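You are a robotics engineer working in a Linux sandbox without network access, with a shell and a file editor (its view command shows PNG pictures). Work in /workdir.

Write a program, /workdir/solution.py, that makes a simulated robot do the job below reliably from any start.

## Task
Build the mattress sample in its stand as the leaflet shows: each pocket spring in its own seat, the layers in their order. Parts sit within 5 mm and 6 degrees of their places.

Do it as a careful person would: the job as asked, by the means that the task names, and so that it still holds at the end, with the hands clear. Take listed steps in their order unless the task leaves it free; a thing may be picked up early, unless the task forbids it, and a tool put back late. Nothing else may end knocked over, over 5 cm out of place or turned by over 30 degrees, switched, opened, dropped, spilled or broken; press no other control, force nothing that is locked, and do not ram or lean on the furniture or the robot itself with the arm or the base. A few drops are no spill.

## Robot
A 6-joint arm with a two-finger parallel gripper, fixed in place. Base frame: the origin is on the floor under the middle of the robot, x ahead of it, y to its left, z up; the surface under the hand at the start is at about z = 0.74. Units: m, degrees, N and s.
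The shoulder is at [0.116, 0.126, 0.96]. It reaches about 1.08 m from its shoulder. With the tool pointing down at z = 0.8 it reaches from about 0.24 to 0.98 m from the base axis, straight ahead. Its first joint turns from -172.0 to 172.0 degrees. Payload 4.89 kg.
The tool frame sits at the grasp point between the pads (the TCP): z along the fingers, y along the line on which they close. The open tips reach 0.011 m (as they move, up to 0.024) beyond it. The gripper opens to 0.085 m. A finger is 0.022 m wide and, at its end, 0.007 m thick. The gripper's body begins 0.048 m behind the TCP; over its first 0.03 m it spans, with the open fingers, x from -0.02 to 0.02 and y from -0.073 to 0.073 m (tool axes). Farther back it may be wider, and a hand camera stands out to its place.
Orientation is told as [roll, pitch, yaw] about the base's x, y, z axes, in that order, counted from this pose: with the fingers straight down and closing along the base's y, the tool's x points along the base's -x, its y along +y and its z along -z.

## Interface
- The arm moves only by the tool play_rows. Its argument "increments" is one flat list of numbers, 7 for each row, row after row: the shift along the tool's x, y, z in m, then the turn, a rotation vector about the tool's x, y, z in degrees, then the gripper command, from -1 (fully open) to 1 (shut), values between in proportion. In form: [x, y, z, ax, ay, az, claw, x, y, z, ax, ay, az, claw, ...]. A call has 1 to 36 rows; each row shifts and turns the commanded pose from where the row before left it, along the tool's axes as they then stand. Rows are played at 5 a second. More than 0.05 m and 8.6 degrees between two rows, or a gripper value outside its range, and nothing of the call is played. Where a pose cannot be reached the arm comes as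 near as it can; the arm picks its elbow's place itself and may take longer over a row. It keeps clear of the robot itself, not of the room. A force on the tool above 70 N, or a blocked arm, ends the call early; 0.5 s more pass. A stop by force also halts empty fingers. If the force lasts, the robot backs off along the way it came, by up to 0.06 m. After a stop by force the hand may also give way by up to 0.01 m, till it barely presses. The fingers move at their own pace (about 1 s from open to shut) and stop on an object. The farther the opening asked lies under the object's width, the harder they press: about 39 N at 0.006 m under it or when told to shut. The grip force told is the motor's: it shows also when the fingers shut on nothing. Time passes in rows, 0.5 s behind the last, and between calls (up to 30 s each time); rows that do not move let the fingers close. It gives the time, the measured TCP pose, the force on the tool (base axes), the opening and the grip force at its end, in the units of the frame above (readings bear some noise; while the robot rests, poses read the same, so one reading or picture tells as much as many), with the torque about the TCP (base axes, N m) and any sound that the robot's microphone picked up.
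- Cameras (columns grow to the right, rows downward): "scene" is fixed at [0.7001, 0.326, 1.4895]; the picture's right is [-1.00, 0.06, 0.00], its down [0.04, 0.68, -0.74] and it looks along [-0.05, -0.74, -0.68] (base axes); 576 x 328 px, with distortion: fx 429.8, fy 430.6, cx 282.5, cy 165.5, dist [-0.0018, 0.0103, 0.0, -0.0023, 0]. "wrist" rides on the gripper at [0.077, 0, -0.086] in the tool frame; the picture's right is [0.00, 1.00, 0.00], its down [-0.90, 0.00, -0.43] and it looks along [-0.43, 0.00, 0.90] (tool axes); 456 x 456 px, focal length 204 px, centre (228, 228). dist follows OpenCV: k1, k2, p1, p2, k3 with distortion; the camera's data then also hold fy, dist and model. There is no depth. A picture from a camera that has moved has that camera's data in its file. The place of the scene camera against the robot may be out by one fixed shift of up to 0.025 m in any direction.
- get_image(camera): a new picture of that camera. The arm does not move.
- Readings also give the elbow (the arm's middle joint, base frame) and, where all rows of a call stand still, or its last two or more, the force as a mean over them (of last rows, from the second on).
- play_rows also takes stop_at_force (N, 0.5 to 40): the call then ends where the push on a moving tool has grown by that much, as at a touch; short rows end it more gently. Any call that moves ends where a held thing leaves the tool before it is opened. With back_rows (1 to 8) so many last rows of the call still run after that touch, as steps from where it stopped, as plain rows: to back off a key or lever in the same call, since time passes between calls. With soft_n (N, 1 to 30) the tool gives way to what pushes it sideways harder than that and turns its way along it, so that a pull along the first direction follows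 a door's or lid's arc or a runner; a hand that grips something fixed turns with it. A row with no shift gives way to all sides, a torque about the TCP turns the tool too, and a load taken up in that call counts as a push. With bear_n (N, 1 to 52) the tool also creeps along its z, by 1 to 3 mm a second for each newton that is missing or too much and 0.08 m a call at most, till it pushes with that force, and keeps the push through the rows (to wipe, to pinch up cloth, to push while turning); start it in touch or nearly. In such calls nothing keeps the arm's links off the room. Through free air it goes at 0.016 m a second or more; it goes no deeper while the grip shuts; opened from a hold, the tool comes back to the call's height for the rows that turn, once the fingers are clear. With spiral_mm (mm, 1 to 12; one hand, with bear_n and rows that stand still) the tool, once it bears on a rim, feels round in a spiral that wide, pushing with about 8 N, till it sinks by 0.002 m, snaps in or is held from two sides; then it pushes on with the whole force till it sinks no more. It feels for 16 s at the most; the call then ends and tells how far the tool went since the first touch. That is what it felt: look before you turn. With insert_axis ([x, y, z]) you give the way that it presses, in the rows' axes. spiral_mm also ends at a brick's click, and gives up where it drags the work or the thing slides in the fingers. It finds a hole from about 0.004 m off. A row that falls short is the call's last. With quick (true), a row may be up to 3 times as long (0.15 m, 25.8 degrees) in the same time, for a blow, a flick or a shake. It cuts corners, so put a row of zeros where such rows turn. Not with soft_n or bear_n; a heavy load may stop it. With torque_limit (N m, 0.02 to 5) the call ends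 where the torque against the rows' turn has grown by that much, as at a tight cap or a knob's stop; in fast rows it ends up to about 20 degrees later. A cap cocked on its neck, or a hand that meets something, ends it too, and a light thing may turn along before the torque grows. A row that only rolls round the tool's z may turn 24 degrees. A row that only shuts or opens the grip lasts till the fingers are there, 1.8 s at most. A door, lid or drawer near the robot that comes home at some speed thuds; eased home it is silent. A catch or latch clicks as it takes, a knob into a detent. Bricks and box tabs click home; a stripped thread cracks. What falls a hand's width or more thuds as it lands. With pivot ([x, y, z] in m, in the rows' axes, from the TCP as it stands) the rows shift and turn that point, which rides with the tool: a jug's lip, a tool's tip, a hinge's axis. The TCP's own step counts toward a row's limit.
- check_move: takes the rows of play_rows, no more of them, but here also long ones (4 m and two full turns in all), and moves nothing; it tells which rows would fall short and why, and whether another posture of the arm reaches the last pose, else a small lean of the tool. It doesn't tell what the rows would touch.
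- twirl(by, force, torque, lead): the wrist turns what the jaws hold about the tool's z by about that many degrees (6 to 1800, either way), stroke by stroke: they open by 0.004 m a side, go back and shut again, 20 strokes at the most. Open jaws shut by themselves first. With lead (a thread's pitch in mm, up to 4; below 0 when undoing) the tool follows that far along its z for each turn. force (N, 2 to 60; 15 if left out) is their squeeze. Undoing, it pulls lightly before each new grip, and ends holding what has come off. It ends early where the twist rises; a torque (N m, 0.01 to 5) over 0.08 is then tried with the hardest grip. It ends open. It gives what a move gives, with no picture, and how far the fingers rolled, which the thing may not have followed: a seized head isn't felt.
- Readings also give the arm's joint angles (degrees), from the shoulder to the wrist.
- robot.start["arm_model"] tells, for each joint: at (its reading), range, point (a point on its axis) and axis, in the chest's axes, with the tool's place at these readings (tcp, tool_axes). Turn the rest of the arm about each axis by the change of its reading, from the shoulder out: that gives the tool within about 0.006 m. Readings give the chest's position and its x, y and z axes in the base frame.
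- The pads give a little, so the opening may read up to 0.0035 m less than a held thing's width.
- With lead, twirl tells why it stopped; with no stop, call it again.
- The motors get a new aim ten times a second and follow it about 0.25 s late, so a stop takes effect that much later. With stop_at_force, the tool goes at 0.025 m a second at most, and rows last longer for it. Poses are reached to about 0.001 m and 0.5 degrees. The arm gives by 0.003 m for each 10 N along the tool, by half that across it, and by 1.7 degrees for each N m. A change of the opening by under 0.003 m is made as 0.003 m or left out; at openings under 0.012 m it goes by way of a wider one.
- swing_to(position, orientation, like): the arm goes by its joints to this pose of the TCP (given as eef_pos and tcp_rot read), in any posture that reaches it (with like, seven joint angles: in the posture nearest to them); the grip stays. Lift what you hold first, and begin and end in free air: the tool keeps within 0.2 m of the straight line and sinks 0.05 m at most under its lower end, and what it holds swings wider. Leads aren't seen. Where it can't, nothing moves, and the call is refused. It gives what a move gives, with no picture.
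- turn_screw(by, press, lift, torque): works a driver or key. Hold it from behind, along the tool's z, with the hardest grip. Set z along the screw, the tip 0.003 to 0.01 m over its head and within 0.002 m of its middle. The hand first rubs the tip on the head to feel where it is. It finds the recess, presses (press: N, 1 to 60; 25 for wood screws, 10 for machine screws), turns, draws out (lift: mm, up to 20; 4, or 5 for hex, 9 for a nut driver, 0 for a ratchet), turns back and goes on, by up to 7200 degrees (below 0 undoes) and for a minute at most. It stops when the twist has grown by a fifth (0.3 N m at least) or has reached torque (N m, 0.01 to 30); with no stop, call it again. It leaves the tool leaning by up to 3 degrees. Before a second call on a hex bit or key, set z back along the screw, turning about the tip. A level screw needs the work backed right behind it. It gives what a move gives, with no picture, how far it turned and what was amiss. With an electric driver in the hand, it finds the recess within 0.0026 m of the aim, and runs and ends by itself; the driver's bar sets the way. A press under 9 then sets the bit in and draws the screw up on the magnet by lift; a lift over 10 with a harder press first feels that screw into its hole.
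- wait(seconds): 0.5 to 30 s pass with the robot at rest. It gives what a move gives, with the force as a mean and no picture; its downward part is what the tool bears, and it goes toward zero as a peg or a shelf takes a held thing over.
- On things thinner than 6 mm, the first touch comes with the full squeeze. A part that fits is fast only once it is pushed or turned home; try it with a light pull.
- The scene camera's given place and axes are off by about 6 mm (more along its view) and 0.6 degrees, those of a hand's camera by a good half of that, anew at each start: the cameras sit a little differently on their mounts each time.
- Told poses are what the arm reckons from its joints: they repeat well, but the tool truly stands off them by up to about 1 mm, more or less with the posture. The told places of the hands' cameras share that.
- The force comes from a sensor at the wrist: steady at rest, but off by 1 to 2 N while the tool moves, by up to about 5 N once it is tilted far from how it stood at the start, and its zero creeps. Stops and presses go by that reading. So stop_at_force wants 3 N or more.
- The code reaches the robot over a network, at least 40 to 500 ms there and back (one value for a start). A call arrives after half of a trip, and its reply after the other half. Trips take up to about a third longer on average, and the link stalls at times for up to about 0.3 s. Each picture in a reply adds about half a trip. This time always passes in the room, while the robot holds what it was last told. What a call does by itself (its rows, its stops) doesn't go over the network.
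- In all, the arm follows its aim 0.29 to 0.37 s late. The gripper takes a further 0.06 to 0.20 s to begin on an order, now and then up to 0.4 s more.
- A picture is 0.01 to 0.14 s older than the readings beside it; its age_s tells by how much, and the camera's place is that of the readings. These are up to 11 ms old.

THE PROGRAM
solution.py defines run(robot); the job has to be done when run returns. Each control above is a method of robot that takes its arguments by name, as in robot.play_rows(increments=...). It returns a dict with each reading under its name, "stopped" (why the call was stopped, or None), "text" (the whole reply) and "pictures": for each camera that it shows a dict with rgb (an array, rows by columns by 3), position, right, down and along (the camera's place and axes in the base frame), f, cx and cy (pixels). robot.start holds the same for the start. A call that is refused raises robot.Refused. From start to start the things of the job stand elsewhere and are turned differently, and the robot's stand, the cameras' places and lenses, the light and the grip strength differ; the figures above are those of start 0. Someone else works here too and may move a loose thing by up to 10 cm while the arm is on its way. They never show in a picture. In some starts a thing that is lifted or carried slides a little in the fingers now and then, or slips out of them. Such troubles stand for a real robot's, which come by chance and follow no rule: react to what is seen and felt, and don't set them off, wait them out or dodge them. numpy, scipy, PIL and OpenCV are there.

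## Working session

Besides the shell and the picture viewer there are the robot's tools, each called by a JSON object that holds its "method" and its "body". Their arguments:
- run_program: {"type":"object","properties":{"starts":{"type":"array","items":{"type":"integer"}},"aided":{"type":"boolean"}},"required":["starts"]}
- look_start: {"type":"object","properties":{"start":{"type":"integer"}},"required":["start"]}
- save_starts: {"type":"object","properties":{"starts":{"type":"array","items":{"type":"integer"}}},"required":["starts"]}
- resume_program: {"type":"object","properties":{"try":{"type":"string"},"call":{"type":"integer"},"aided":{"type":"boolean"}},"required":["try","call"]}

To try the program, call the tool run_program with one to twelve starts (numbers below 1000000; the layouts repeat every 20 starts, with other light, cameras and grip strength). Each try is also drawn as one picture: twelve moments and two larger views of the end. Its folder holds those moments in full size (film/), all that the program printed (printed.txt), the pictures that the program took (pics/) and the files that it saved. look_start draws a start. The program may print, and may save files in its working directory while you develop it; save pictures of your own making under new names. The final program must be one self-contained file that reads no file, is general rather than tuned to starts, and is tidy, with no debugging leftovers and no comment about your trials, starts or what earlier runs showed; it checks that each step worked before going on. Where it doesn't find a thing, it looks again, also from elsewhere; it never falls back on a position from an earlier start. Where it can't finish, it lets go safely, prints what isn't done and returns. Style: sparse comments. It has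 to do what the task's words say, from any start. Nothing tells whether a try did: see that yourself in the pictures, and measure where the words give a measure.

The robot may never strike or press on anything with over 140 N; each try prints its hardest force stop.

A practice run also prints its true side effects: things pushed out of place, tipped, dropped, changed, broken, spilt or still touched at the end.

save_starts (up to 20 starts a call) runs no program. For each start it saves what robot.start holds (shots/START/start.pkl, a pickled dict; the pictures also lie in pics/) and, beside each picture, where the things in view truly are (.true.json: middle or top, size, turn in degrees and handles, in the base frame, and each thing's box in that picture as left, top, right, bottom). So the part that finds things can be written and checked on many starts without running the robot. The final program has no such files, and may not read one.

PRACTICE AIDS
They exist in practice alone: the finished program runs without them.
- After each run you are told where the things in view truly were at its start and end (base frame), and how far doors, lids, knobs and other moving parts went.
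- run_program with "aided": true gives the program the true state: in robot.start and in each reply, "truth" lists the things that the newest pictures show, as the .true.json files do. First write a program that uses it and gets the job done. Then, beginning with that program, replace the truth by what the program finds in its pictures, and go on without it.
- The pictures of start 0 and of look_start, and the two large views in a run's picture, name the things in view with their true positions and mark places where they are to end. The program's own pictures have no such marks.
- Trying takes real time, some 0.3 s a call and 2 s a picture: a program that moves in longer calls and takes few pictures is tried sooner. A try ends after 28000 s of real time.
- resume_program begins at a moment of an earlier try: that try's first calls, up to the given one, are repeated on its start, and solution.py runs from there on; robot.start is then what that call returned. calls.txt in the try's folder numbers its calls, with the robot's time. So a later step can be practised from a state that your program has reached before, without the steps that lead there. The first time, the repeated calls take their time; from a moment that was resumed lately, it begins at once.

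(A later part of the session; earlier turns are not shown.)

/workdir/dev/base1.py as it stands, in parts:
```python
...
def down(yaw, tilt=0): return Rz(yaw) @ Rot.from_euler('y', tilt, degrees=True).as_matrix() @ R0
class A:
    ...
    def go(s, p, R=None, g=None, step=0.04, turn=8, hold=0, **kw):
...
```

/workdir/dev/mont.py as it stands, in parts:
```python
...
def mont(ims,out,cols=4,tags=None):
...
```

View /workdir/pics/w.png

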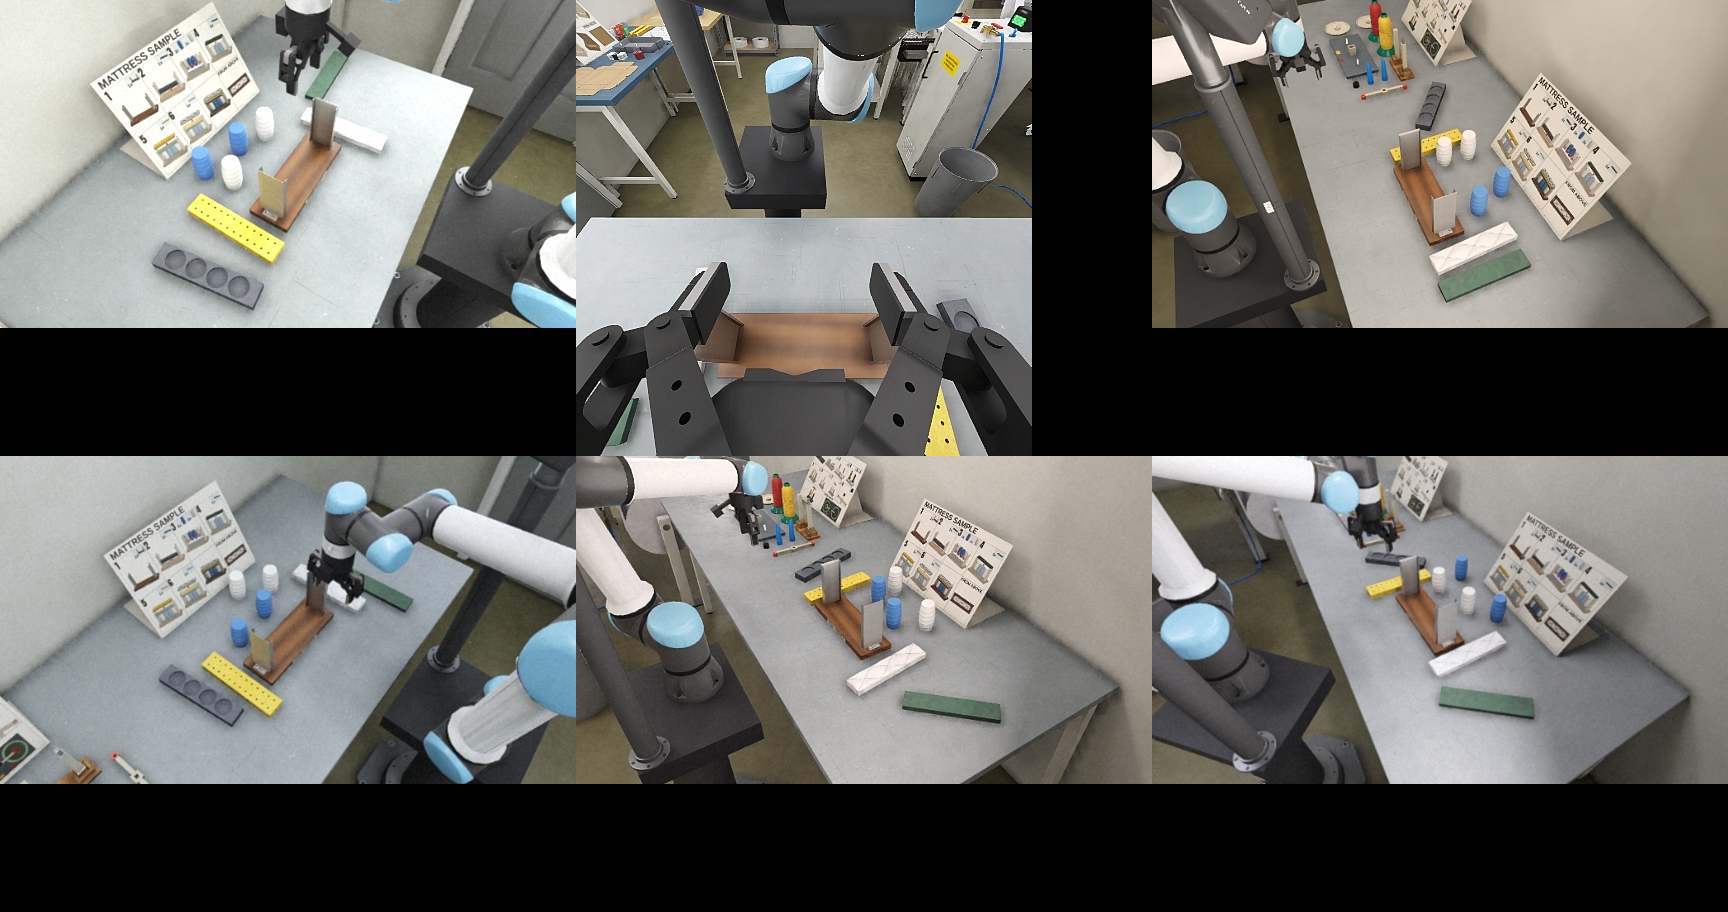

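```bash
cd /workdir; cat dev/base1.py > solution.py; cat >> solution.py <<'EOF'
def run(robot):
    a = A(robot)
    a.go((0.15, -0.6, 1.1), down(0)); a.go((0.15, -0.6, 1.1), down(-90))
    res = []
    def chk(*wps):
        p, R = a.p, a.R; rows = []
        for q, R2 in wps:
            q = np.array(q)
            rows += list(R.T @ (q - p)) + list(Rot.from_matrix(R.T @ R2).as_rotvec(degrees=True)) + [-1]
            p, R = q, R2
        r = robot.check_move(increments=[float(v) for v in rows])
        res.append((wps, r['text']))
    t = time.time()
    for z in (0.62, 0.69, 0.76, 0.83, 0.9, 0.97, 1.04, 1.11, 1.2):
        for y in np.arange(-0.36, -0.97, -0.04):
            chk(((0.15, y, z), down(-90)), ((-0.55, y, z), down(-90)))
    pickle.dump((res, a.last), open('res.pkl', 'wb'))
    print(time.time() - t, robot.wait(seconds=0.5)['time'])
EOF
python3 - <<'EOF'
import pickle,numpy as np
for s in (0,5,9,14): 
    m=pickle.load(open(f'/workdir/shots/{s}/start.pkl','rb'))['arm_model']; print(m['range'],m['point'][0])
EOF
```

```text
[[-170.0, 170.0], [-95.0, 112.0], [0.0, 0.0], [2.0, 164.0], [-66.0, 273.0], [-170.0, 170.0], [-175.0, 175.0]] [0.06, 0.0, 0.0]
[[-170.0, 170.0], [-95.0, 112.0], [0.0, 0.0], [2.0, 164.0], [-66.0, 273.0], [-170.0, 170.0], [-175.0, 175.0]] [0.06, 0.0, 0.0]
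[[-170.0, 170.0], [-95.0, 112.0], [0.0, 0.0], [2.0, 164.0], [-66.0, 273.0], [-170.0, 170.0], [-175.0, 175.0]] [0.06, 0.0, 0.0]
[[-170.0, 170.0], [-95.0, 112.0], [0.0, 0.0], [2.0, 164.0], [-66.0, 273.0], [-170.0, 170.0], [-175.0, 175.0]] [0.06, 0.0, 0.0]
```

{"method": "run_program", "body": {"starts": [9]}}

```text
start 9: the program ran to its end; ended at 58 s after 147 calls; force stops 0; side effects: none; picture: runs/006_start9/film.png
truly, at the start (base frame, m): base foam middle [0.4, -0.654, 0.752], turned -84.0 degrees; pocket spring middle [0.064, -0.811, 0.79], turned 102.0 degrees; pocket spring middle [0.196, -0.684, 0.79], turned -18.0 degrees; pocket spring middle [0.07, -0.695, 0.79], turned 15.0 degrees; pocket spring middle [-0.02, -0.744, 0.79], turned -18.0 degrees; felt pad middle [-0.23, -0.475, 0.748], turned 92.0 degrees; latex layer middle [0.306, -0.587, 0.752], turned -90.0 degrees; quilted top middle [-0.134, -0.594, 0.753], turned -89.0 degrees; sample stand middle [0.1, -0.57, 0.831], turned 180.0 degrees
truly, at the end (base frame, m): base foam middle [0.4, -0.654, 0.752], turned -84.0 degrees; pocket spring middle [0.064, -0.811, 0.79], turned 102.0 degrees; pocket spring middle [0.196, -0.684, 0.79], turned -18.0 degrees; pocket spring middle [0.07, -0.695, 0.79], turned 15.0 degrees; pocket spring middle [-0.02, -0.744, 0.79], turned -18.0 degrees; felt pad middle [-0.23, -0.475, 0.748], turned 92.0 degrees; latex layer middle [0.306, -0.587, 0.752], turned -90.0 degrees; quilted top middle [-0.134, -0.594, 0.753], turned -89.0 degrees; sample stand middle [0.1, -0.57, 0.831], turned 180.0 degrees
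60.68552041053772 57.5
```

```bash
cd /workdir; cat > dev/kin.py <<'EOF'
import numpy as np,pickle,re
from scipy.spatial.transform import Rotation as Rot
st=pickle.load(open('/workdir/shots/9/start.pkl','rb'));M=st['arm_model']
at=np.array(M['at']);pt=np.array(M['point'])+st['chest position'];ax=np.array(M['axis'])
tcp=np.array(M['tcp'])+st['chest position'];TR=np.array(M['tool_axes']).T
def fk(q):
    R=np.eye(3);t=np.zeros(3);P=[];A=[]
    for i in range(7):
        P.append(R@pt[i]+t);A.append(R@ax[i])
        Q=Rot.from_rotvec(ax[i]*np.radians(q[i]-at[i])).as_matrix()
        t=t+R@(pt[i]-Q@pt[i]);R=R@Q
    return R@tcp+t,R@TR,np.array(P),np.array(A)
def ik(p,R,q):
    q=np.array(q,float)
    for it in range(100):
        x,Q,P,A=fk(q);e=np.r_[p-x,Rot.from_matrix(R@Q.T).as_rotvec()]
        if np.abs(e).max()<1e-5:return q
        J=np.vstack([np.cross(A,x-P).T,A.T]);d=np.degrees(J.T@np.linalg.solve(J@J.T+1e-4*np.eye(6),e));q+=d*min(1,15/np.abs(d).max())
if __name__=='__main__':
    print(np.round(fk(np.zeros(7))[2],4),fk(np.zeros(7))[0].round(4),fk(np.zeros(7))[1].round(2),fk(np.zeros(7))[3].round(2))
    res,last=pickle.load(open('/workdir/runs/006_start9/res.pkl','rb'))
    z0=None
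    for w,t in res:
        z=w[0][0][2];y=w[0][0][1]
        if z!=z0:print('\nz',z,end=': ');z0=z
        m=re.search(r'row (\d): (.*?); short by ([\d.]+)',t)
        if not m:print('free',end=' ');continue
        if m[1]=='1':print('-',end=' ');continue
        x=-0.55+float(m[3]);q=ik(np.array([x,y,z]),w[0][1],last['joint angles'])
        print('%.2f%s(%d,%d)'%(x,'' if 'body' in m[2] else 'R',*(q[:2] if q is not None else (0,0))),end=' ')
EOF
python3 dev/kin.py
```

```text
[[6.0200e-02 1.0000e-04 9.5990e-01]
 [6.0200e-02 1.3810e-01 9.5990e-01]
 [6.0200e-02 1.3810e-01 9.5990e-01]
 [6.0200e-02 7.1000e-03 1.3849e+00]
 [6.0200e-02 7.1000e-03 1.7770e+00]
 [6.0200e-02 1.3410e-01 1.7770e+00]
 [1.6020e-01 2.3400e-01 1.7770e+00]] [0.1602 0.3761 1.777 ] [[-1. -0. -0.]
 [-0. -0.  1.]
 [-0.  1. -0.]] [[ 0.  0.  1.]
 [-0.  1.  0.]
 [ 0.  0.  0.]
 [-0.  1. -0.]
 [ 0. -1.  0.]
 [-1. -0.  0.]
 [-0.  1. -0.]]

z 0.62: 0.15(-97,47) 0.02(-114,46) -0.11(-127,46) -0.50(-149,61) free free free free free -0.52R(0,0) -0.46R(0,0) -0.40R(0,0) -0.32R(0,0) -0.22R(0,0) -0.03R(0,0) - 
z 0.69: 0.09(-107,31) 0.06(-109,31) 0.03(-110,33) -0.00(-113,35) -0.04(-115,38) -0.08(-117,41) -0.18(-123,46) free free -0.53R(0,0) -0.47R(0,0) -0.41R(0,0) -0.33R(0,0) -0.24R(0,0) -0.07R(0,0) - 
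z 0.76: 0.10(-106,14) 0.06(-109,17) 0.04(-109,21) 0.04(-108,24) 0.02(-109,27) -0.02(-111,31) -0.06(-113,35) -0.11(-116,40) free -0.52R(0,0) -0.47R(0,0) -0.41R(0,0) -0.33R(0,0) -0.24R(0,0) -0.07R(0,0) - 
z 0.83: 0.10(-106,0) 0.07(-107,5) 0.01(-114,10) -0.01(-114,15) 0.02(-109,19) 0.01(-108,23) -0.02(-110,28) -0.06(-112,32) -0.11(-114,38) -0.51R(0,0) -0.46R(0,0) -0.40R(0,0) -0.32R(0,0) -0.21R(0,0) - - 
z 0.9: 0.09(-106,-10) 0.08(-106,-4) 0.03(-111,1) -0.01(-114,7) -0.03(-114,12) 0.00(-109,17) -0.00(-108,21) -0.04(-110,27) -0.08(-112,32) -0.13(-115,39) -0.44R(0,0) -0.37R(0,0) -0.29R(0,0) -0.17R(0,0) - - 
z 0.97: 0.09(-107,-17) 0.08(-106,-10) 0.04(-110,-4) -0.01(-114,2) -0.03(-114,7) -0.04(-114,13) -0.01(-109,17) -0.02(-109,22) -0.06(-111,28) -0.11(-113,35) -0.40R(0,0) -0.33R(0,0) -0.23R(0,0) -0.08R(0,0) - - 
z 1.04: 0.09(-107,-20) 0.08(-106,-14) 0.04(-109,-8) -0.01(-114,-1) -0.03(-114,4) -0.05(-114,10) -0.02(-110,14) -0.01(-108,20) -0.05(-110,26) -0.10(-112,33) -0.35R(0,0) -0.27R(0,0) -0.15R(0,0) - - - 
z 1.11: 0.09(-107,-21) 0.08(-106,-15) 0.05(-109,-9) -0.02(-114,-3) -0.03(-114,2) -0.05(-114,8) -0.04(-111,13) -0.01(-108,19) -0.05(-110,25) -0.10(-112,33) -0.27R(0,0) -0.17R(0,0) - - - - 
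z 1.2: - 0.13(-99,-13) 0.05(-108,-9) -0.02(-115,-2) -0.03(-114,3) -0.05(-114,9) -0.03(-111,14) -0.01(-108,20) -0.06(-111,28) -0.23R(0,0) -0.09R(0,0) - - - - - 
```

```bash
cd /workdir; python3 - <<'EOF'
import pickle,numpy as np
from dev.mont import mont
ims=[];tags=[]
for s,k in ((3,0),(7,3),(3,2),(6,4)):
    L=pickle.load(open(f'runs/004_start{s}/log.pkl','rb'))
    i=[j for j,l in enumerate(L) if l['tag']=='grip pocket spring'][k]
    for l in L[i-1:i+1]:
        print(s,l['tag'],l['p'],l['rot'],[t['centre'] for t in l['truth'] if 'spring' in t['name'] and np.hypot(*(np.array(t['centre'])-l['p'])[:2])<0.1]); ims.append(l['pic']['rgb'][:,:,::-1]);tags.append(f"{s} {l['tag']}")
mont(ims,'pics/w.png',4,tags)
EOF
```

```text
3 near pocket spring [0.6385, -0.3986, 0.9196] [0.0, 0.1, -60.0] [[0.638, -0.398, 0.79]]
3 grip pocket spring [0.6376, -0.3964, 0.8342] [-0.3, 3.0, -60.1] [[0.639, -0.398, 0.79]]
7 near pocket spring [0.5778, -0.7069, 0.9197] [0.3, 0.2, -62.5] [[0.582, -0.714, 0.79]]
7 grip pocket spring [0.5777, -0.7074, 0.8199] [0.3, 0.0, -62.5] [[0.581, -0.715, 0.79]]
3 near pocket spring [0.5492, -0.6343, 0.9189] [0.0, 0.5, -94.6] [[0.549, -0.635, 0.79]]
3 grip pocket spring [0.549, -0.6347, 0.8191] [0.1, 0.4, -95.0] [[0.627, -0.598, 0.79]]
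6 near pocket spring [0.6044, -0.548, 0.9203] [0.1, 0.2, -75.4] [[0.605, -0.548, 0.79]]
6 grip pocket spring [0.6046, -0.5482, 0.8199] [0.1, 0.1, -75.4] [[0.632, -0.634, 0.79]]
```

View /workdir/pics/w.png

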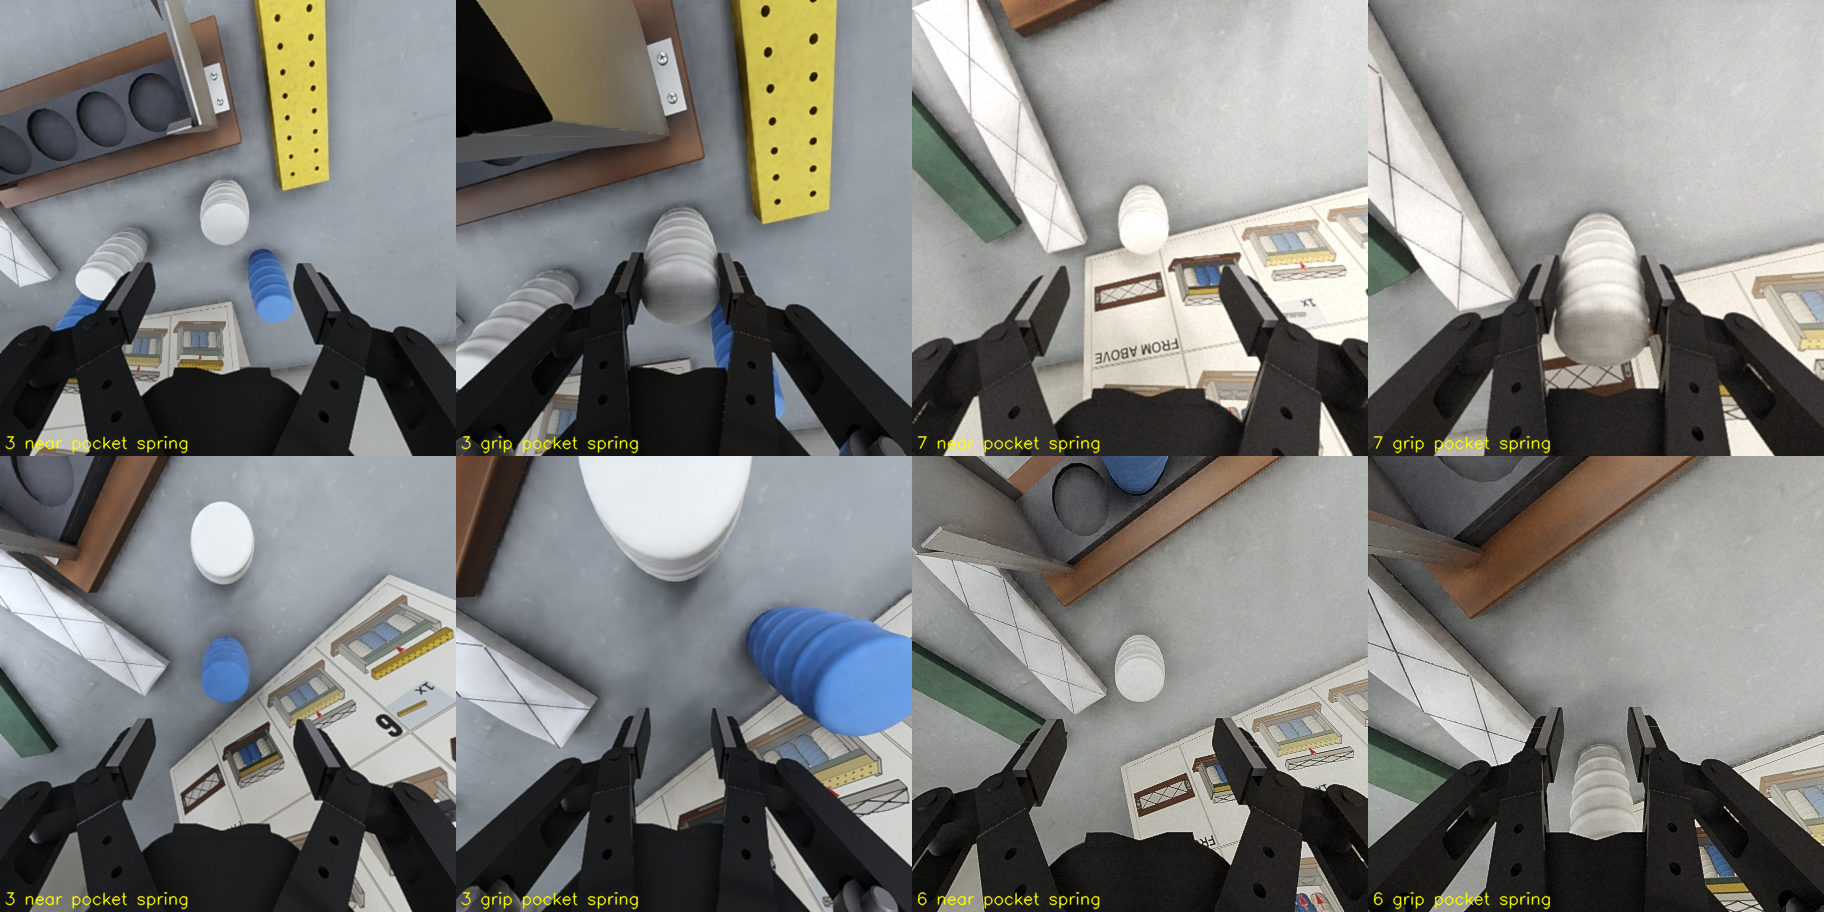

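```bash
cd /workdir; cat > dev/stats.py <<'EOF'
import pickle,numpy as np,glob,json,cv2
from scipy.spatial.transform import Rotation as Rot
out={}
def proj(P,X):
    Q=X-P['position'];d=Q@P['along'];return np.stack([Q@P['right']/d*P['f']+P['cx']-.5,Q@P['down']/d*P.get('fy',P['f'])+P['cy']-.5],-1)
def items():
    for s in range(20):
        d=pickle.load(open(f'shots/{s}/start.pkl','rb'))
        for c in('scene','wrist'): yield c,s,d['pictures'][c],json.load(open(f'shots/{s}/pics/000_{c}.true.json'))['things']
    for s in (2,3,4,6,7,17):
        for l in pickle.load(open(f'runs/004_start{s}/log.pkl','rb'))[:7]: yield 'wrist',s,l['pic'],l['truth']
for c,s,P,T in items():
    im=cv2.blur(P['rgb'].astype('f4'),(3,3));H,W=im.shape[:2]
    def col(X):
        uv=np.round(proj(P,X)).astype(int);ok=(uv[:,0]>=0)&(uv[:,0]<W)&(uv[:,1]>=0)&(uv[:,1]<(H if c=='scene' else 255))
        return im[uv[ok,1],uv[ok,0]]
    for t in T:
        if t['name'] not in('base foam','pocket spring','felt pad','latex layer','quilted top','sample stand'):continue
        R=Rot.from_euler('z',t['yaw'],degrees=True).as_matrix();g=np.random.uniform(-.3,.3,(60,3))*t['size'];g[:,2]=t['size'][2]/2 if 'stand' not in t['name'] else -0.069
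        v=col(g@R.T+t['centre']);r=np.random.uniform(-.2,.2,(400,3))+t['centre'];r[:,2]=.74;r=col(r)
        if len(v)<50 or len(r)<150:continue
        v=np.log(np.median(v,0)/np.median(r,0));n=t['name']
        if 'spring' in n:n='blue' if v[2]-v[0]>.3 else 'white'
        out.setdefault((n,c),[]).append([v.mean(),v[0]-v[1],v[2]-v[1],np.median(r)])
np.set_printoptions(precision=2,suppress=True)
for k in sorted(out):
    a=np.array(out[k]);print(k,len(a),*[np.percentile(a[:,j],[0,10,50,90,100]) for j in range(3)],a[:,3].max().round())
EOF
python3 dev/stats.py; python3 - <<'EOF'
import cv2,numpy as np
a=cv2.imread('/workdir/shots/0/pics/000_scene.png')[60:250,290:470];b=cv2.imread('/workdir/shots/15/pics/000_scene.png')[0:140,380:540];c=cv2.imread('/workdir/shots/16/pics/000_scene.png')[30:200,400:576]
f=lambda i:cv2.resize(np.clip((i/255.)**.6*255,0,255).astype('u1'),(int(i.shape[1]*600/i.shape[0]),600),interpolation=cv2.INTER_CUBIC)
cv2.imwrite('/workdir/pics/z.png',np.hstack([f(a),f(b),f(c)]))
EOF
```

```text
('base foam', 'scene') 20 [-0.5  -0.48 -0.4  -0.35 -0.32] [-0.01 -0.01  0.    0.01  0.02] [0.06 0.06 0.08 0.11 0.13] 193.0
('base foam', 'wrist') 21 [-0.55 -0.52 -0.44 -0.25 -0.2 ] [-0.08 -0.01  0.    0.01  0.02] [0.06 0.07 0.09 0.16 0.2 ] 214.0
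('blue', 'scene') 36 [-0.33 -0.22  0.03  0.11  0.15] [-0.53 -0.46 -0.32 -0.24 -0.13] [0.17 0.21 0.28 0.37 0.51] 189.0
('blue', 'wrist') 50 [-0.05 -0.03  0.02  0.09  0.14] [-0.42 -0.36 -0.33 -0.26 -0.24] [0.16 0.21 0.26 0.33 0.35] 203.0
('felt pad', 'scene') 20 [-0.59 -0.49 -0.37 -0.18  0.22] [-0.23 -0.23 -0.13  0.03  0.05] [-0.17 -0.16 -0.14 -0.04 -0.  ] 193.0
('felt pad', 'wrist') 18 [-0.48 -0.44 -0.36 -0.24 -0.12] [-0.24 -0.23 -0.22 -0.21 -0.17] [-0.18 -0.18 -0.16 -0.14 -0.1 ] 195.0
('latex layer', 'scene') 20 [-0.23  0.01  0.11  0.16  0.18] [0.03 0.05 0.08 0.13 0.15] [-0.78 -0.74 -0.61 -0.46 -0.26] 183.0
('latex layer', 'wrist') 29 [-0.29 -0.14  0.09  0.14  0.18] [-0.07 -0.01  0.06  0.1   0.12] [-0.88 -0.73 -0.54 -0.14  0.02] 205.0
('quilted top', 'scene') 20 [-1.41 -0.65  0.22  0.4   0.46] [-0.03 -0.01  0.02  0.03  0.12] [-0.13 -0.06 -0.01  0.01  0.02] 223.0
('quilted top', 'wrist') 29 [-0.57 -0.34  0.3   0.41  0.44] [-0.06 -0.02  0.02  0.06  0.14] [-0.14 -0.11 -0.01  0.01  0.01] 207.0
('sample stand', 'scene') 16 [-0.49 -0.47 -0.32 -0.21 -0.05] [0.07 0.14 0.24 0.34 0.39] [-0.42 -0.38 -0.26 -0.18 -0.07] 186.0
('sample stand', 'wrist') 43 [-0.45 -0.42 -0.33 -0.22 -0.14] [0.15 0.19 0.27 0.32 0.37] [-0.38 -0.32 -0.25 -0.2  -0.18] 208.0
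('white', 'scene') 44 [-0.04  0.17  0.34  0.51  0.56] [-0.14 -0.07 -0.    0.02  0.05] [-0.07 -0.05  0.    0.05  0.14] 188.0
('white', 'wrist') 60 [0.19 0.31 0.4  0.5  0.61] [-0.15 -0.04 -0.01  0.02  0.05] [-0.05 -0.04 -0.    0.02  0.03] 210.0
```

View /workdir/pics/z.png

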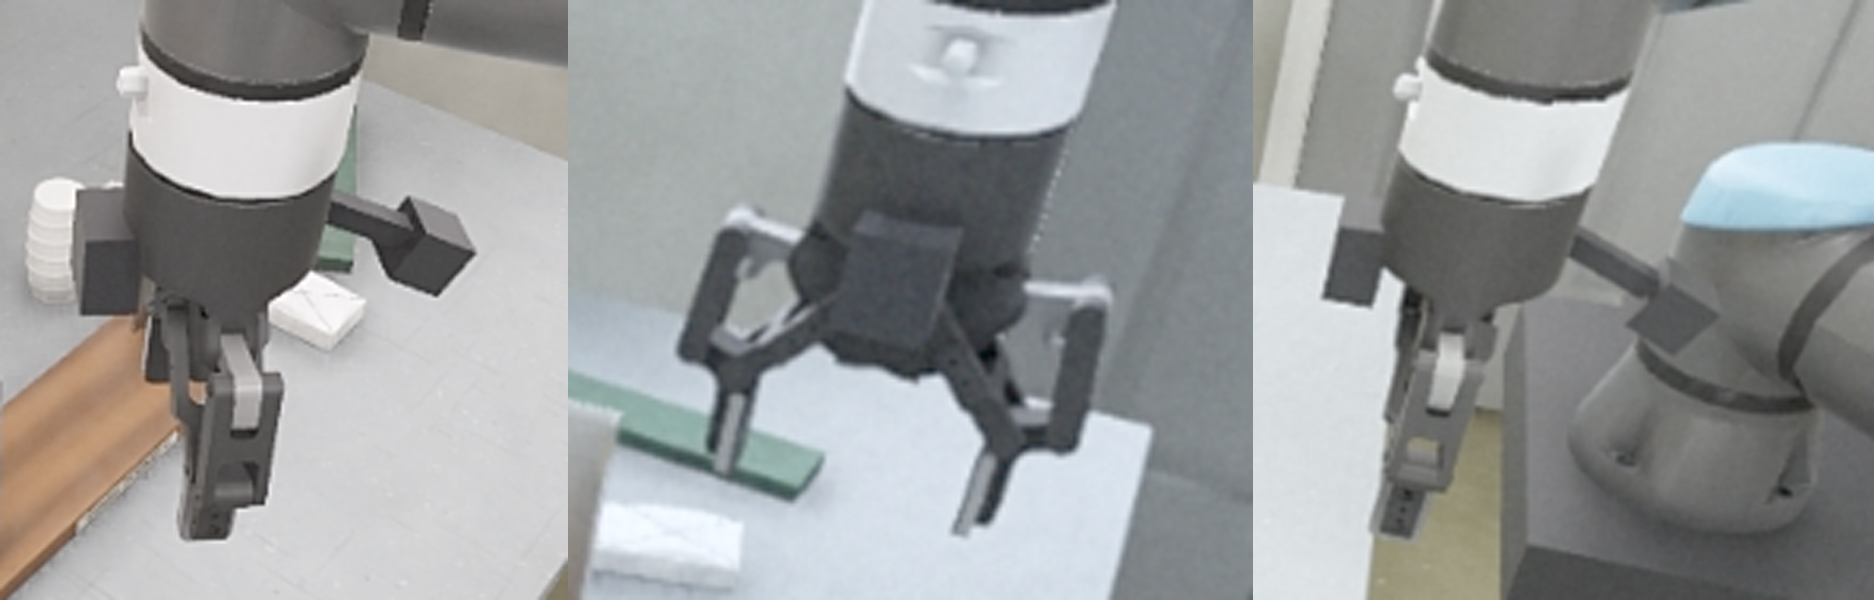

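```bash
cd /workdir; python3 - <<'EOF'
import pickle,cv2,numpy as np
out=[]
for s in (0,16,15):
    d=pickle.load(open(f'shots/{s}/start.pkl','rb'));P=d['pictures']['scene']
    U,V=np.meshgrid(np.arange(-.13,.13,.0005),np.arange(-.33,.05,.0005))
    X=np.array(d['eef_pos'])+(np.stack([-U,0*U,-V],-1) if s!=15 else np.stack([0*U,U,-V],-1))
    Q=X-P['position'];z=Q@P['along']
    m=cv2.remap(P['rgb'][:,:,::-1].copy(),(Q@P['right']/z*P['f']+P['cx']-.5).astype('f4'),(Q@P['down']/z*P['fy']+P['cy']-.5).astype('f4'),cv2.INTER_CUBIC)
    m=((m/255.)**.6*255).astype('u1')
    for k in range(20,520,40):m[:,k]=m[:,k]//2+np.array([0,0,100],'u1')
    for k in range(20,760,40):m[k]=m[k]//2+np.array([0,0,100],'u1')
    cv2.circle(m,(260,660),4,(0,255,0),-1);cv2.circle(m,(260+154,660-172),4,(0,255,0),-1)
    out.append(m); print(np.round(P['position']-d['eef_pos'],2))
cv2.imwrite('pics/z.png',np.hstack(out))
for s in range(0,20,2):
    d=pickle.load(open(f'shots/{s}/start.pkl','rb'));P=d['pictures']['wrist'];print(np.round(1000*(P['position']-d['eef_pos']),1),P['along'].round(3),end=' ')
EOF
```

```text
[0.12 0.41 0.43]
[0.06 0.59 0.41]
[0.65 0.07 0.4 ]
[-76.7  -0.7  86.4] [ 0.431  0.    -0.902] [-77.6   0.2  85.9] [ 0.43  -0.001 -0.903] [-76.5  -0.7  86.1] [ 0.43  -0.002 -0.903] [-77.   -0.9  85.7] [ 0.43  -0.    -0.903] [-76.6  -0.5  85.8] [ 0.433 -0.001 -0.902] [-76.4  -0.5  86.2] [ 0.43   0.001 -0.903] [-77.5   0.3  86.3] [ 0.428 -0.    -0.904] [-76.7  -0.9  86.2] [ 0.43   0.    -0.903] [-76.1  -0.7  85.9] [ 0.428 -0.    -0.904] [-77.6  -0.1  85.9] [ 0.43   0.004 -0.903] 
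```

View /workdir/pics/z.png

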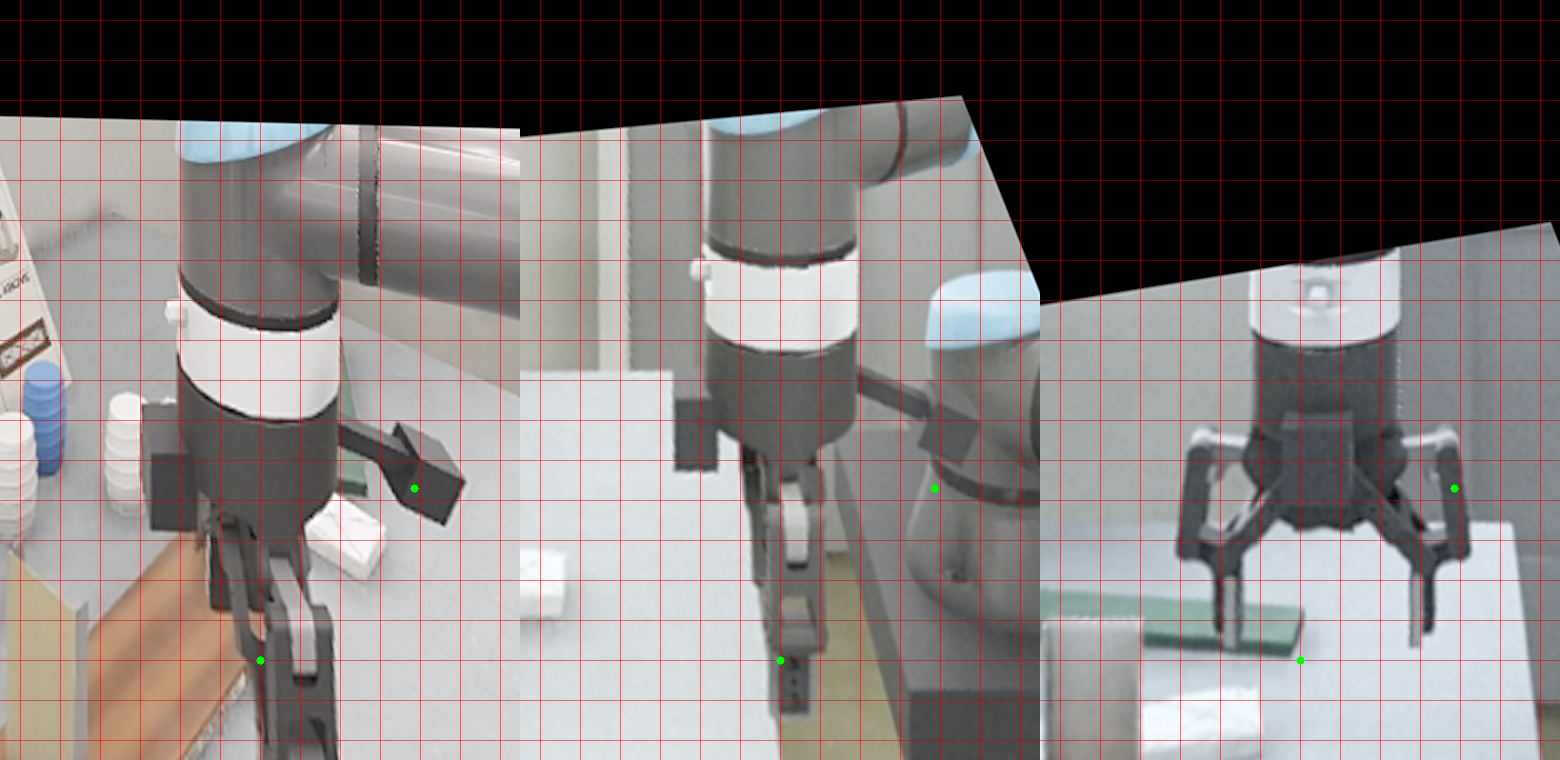

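```bash
cd /workdir; python3 - <<'EOF'
import pickle,numpy as np
from scipy.spatial.transform import Rotation as Rot
np.set_printoptions(precision=2,suppress=True)
for r in ('003_start0','004_start2','004_start3','004_start17'):
    L=[l for l in pickle.load(open(f'runs/{r}/log.pkl','rb')) if l['cam']=='wrist'];A=[]
    for l in L:
        R=Rot.from_euler('xyz',l['rot'],degrees=True).as_matrix()@np.diag([-1,1,-1.]);P=l['pic']
        C=R.T@np.array([P['right'],P['down'],P['along']]).T
        A.append(np.r_[1000*R.T@(P['position']-l['p']),Rot.from_matrix(C).as_euler('zyx',degrees=True)])
    A=np.array(A);print(r,A.mean(0),A.std(0),np.abs(A-A.mean(0)).max(0))
EOF
```

```text
003_start0 [ 76.64  -0.12 -86.01  89.95 -25.49  -0.02] [0.4  0.38 0.27 0.06 0.05 0.05] [0.99 0.84 0.87 0.15 0.16 0.13]
004_start2 [ 77.02  -0.36 -85.98  89.99 -25.5    0.02] [0.51 0.49 0.21 0.04 0.07 0.06] [1.22 1.07 0.62 0.11 0.17 0.14]
004_start3 [ 77.03  -0.23 -85.98  90.   -25.52  -0.03] [0.38 0.48 0.27 0.04 0.07 0.06] [0.8  1.01 0.79 0.09 0.16 0.19]
004_start17 [ 76.65   0.23 -85.98  89.91 -25.46  -0.08] [0.46 0.6  0.21 0.05 0.09 0.12] [0.9  1.3  0.62 0.13 0.2  0.27]
```

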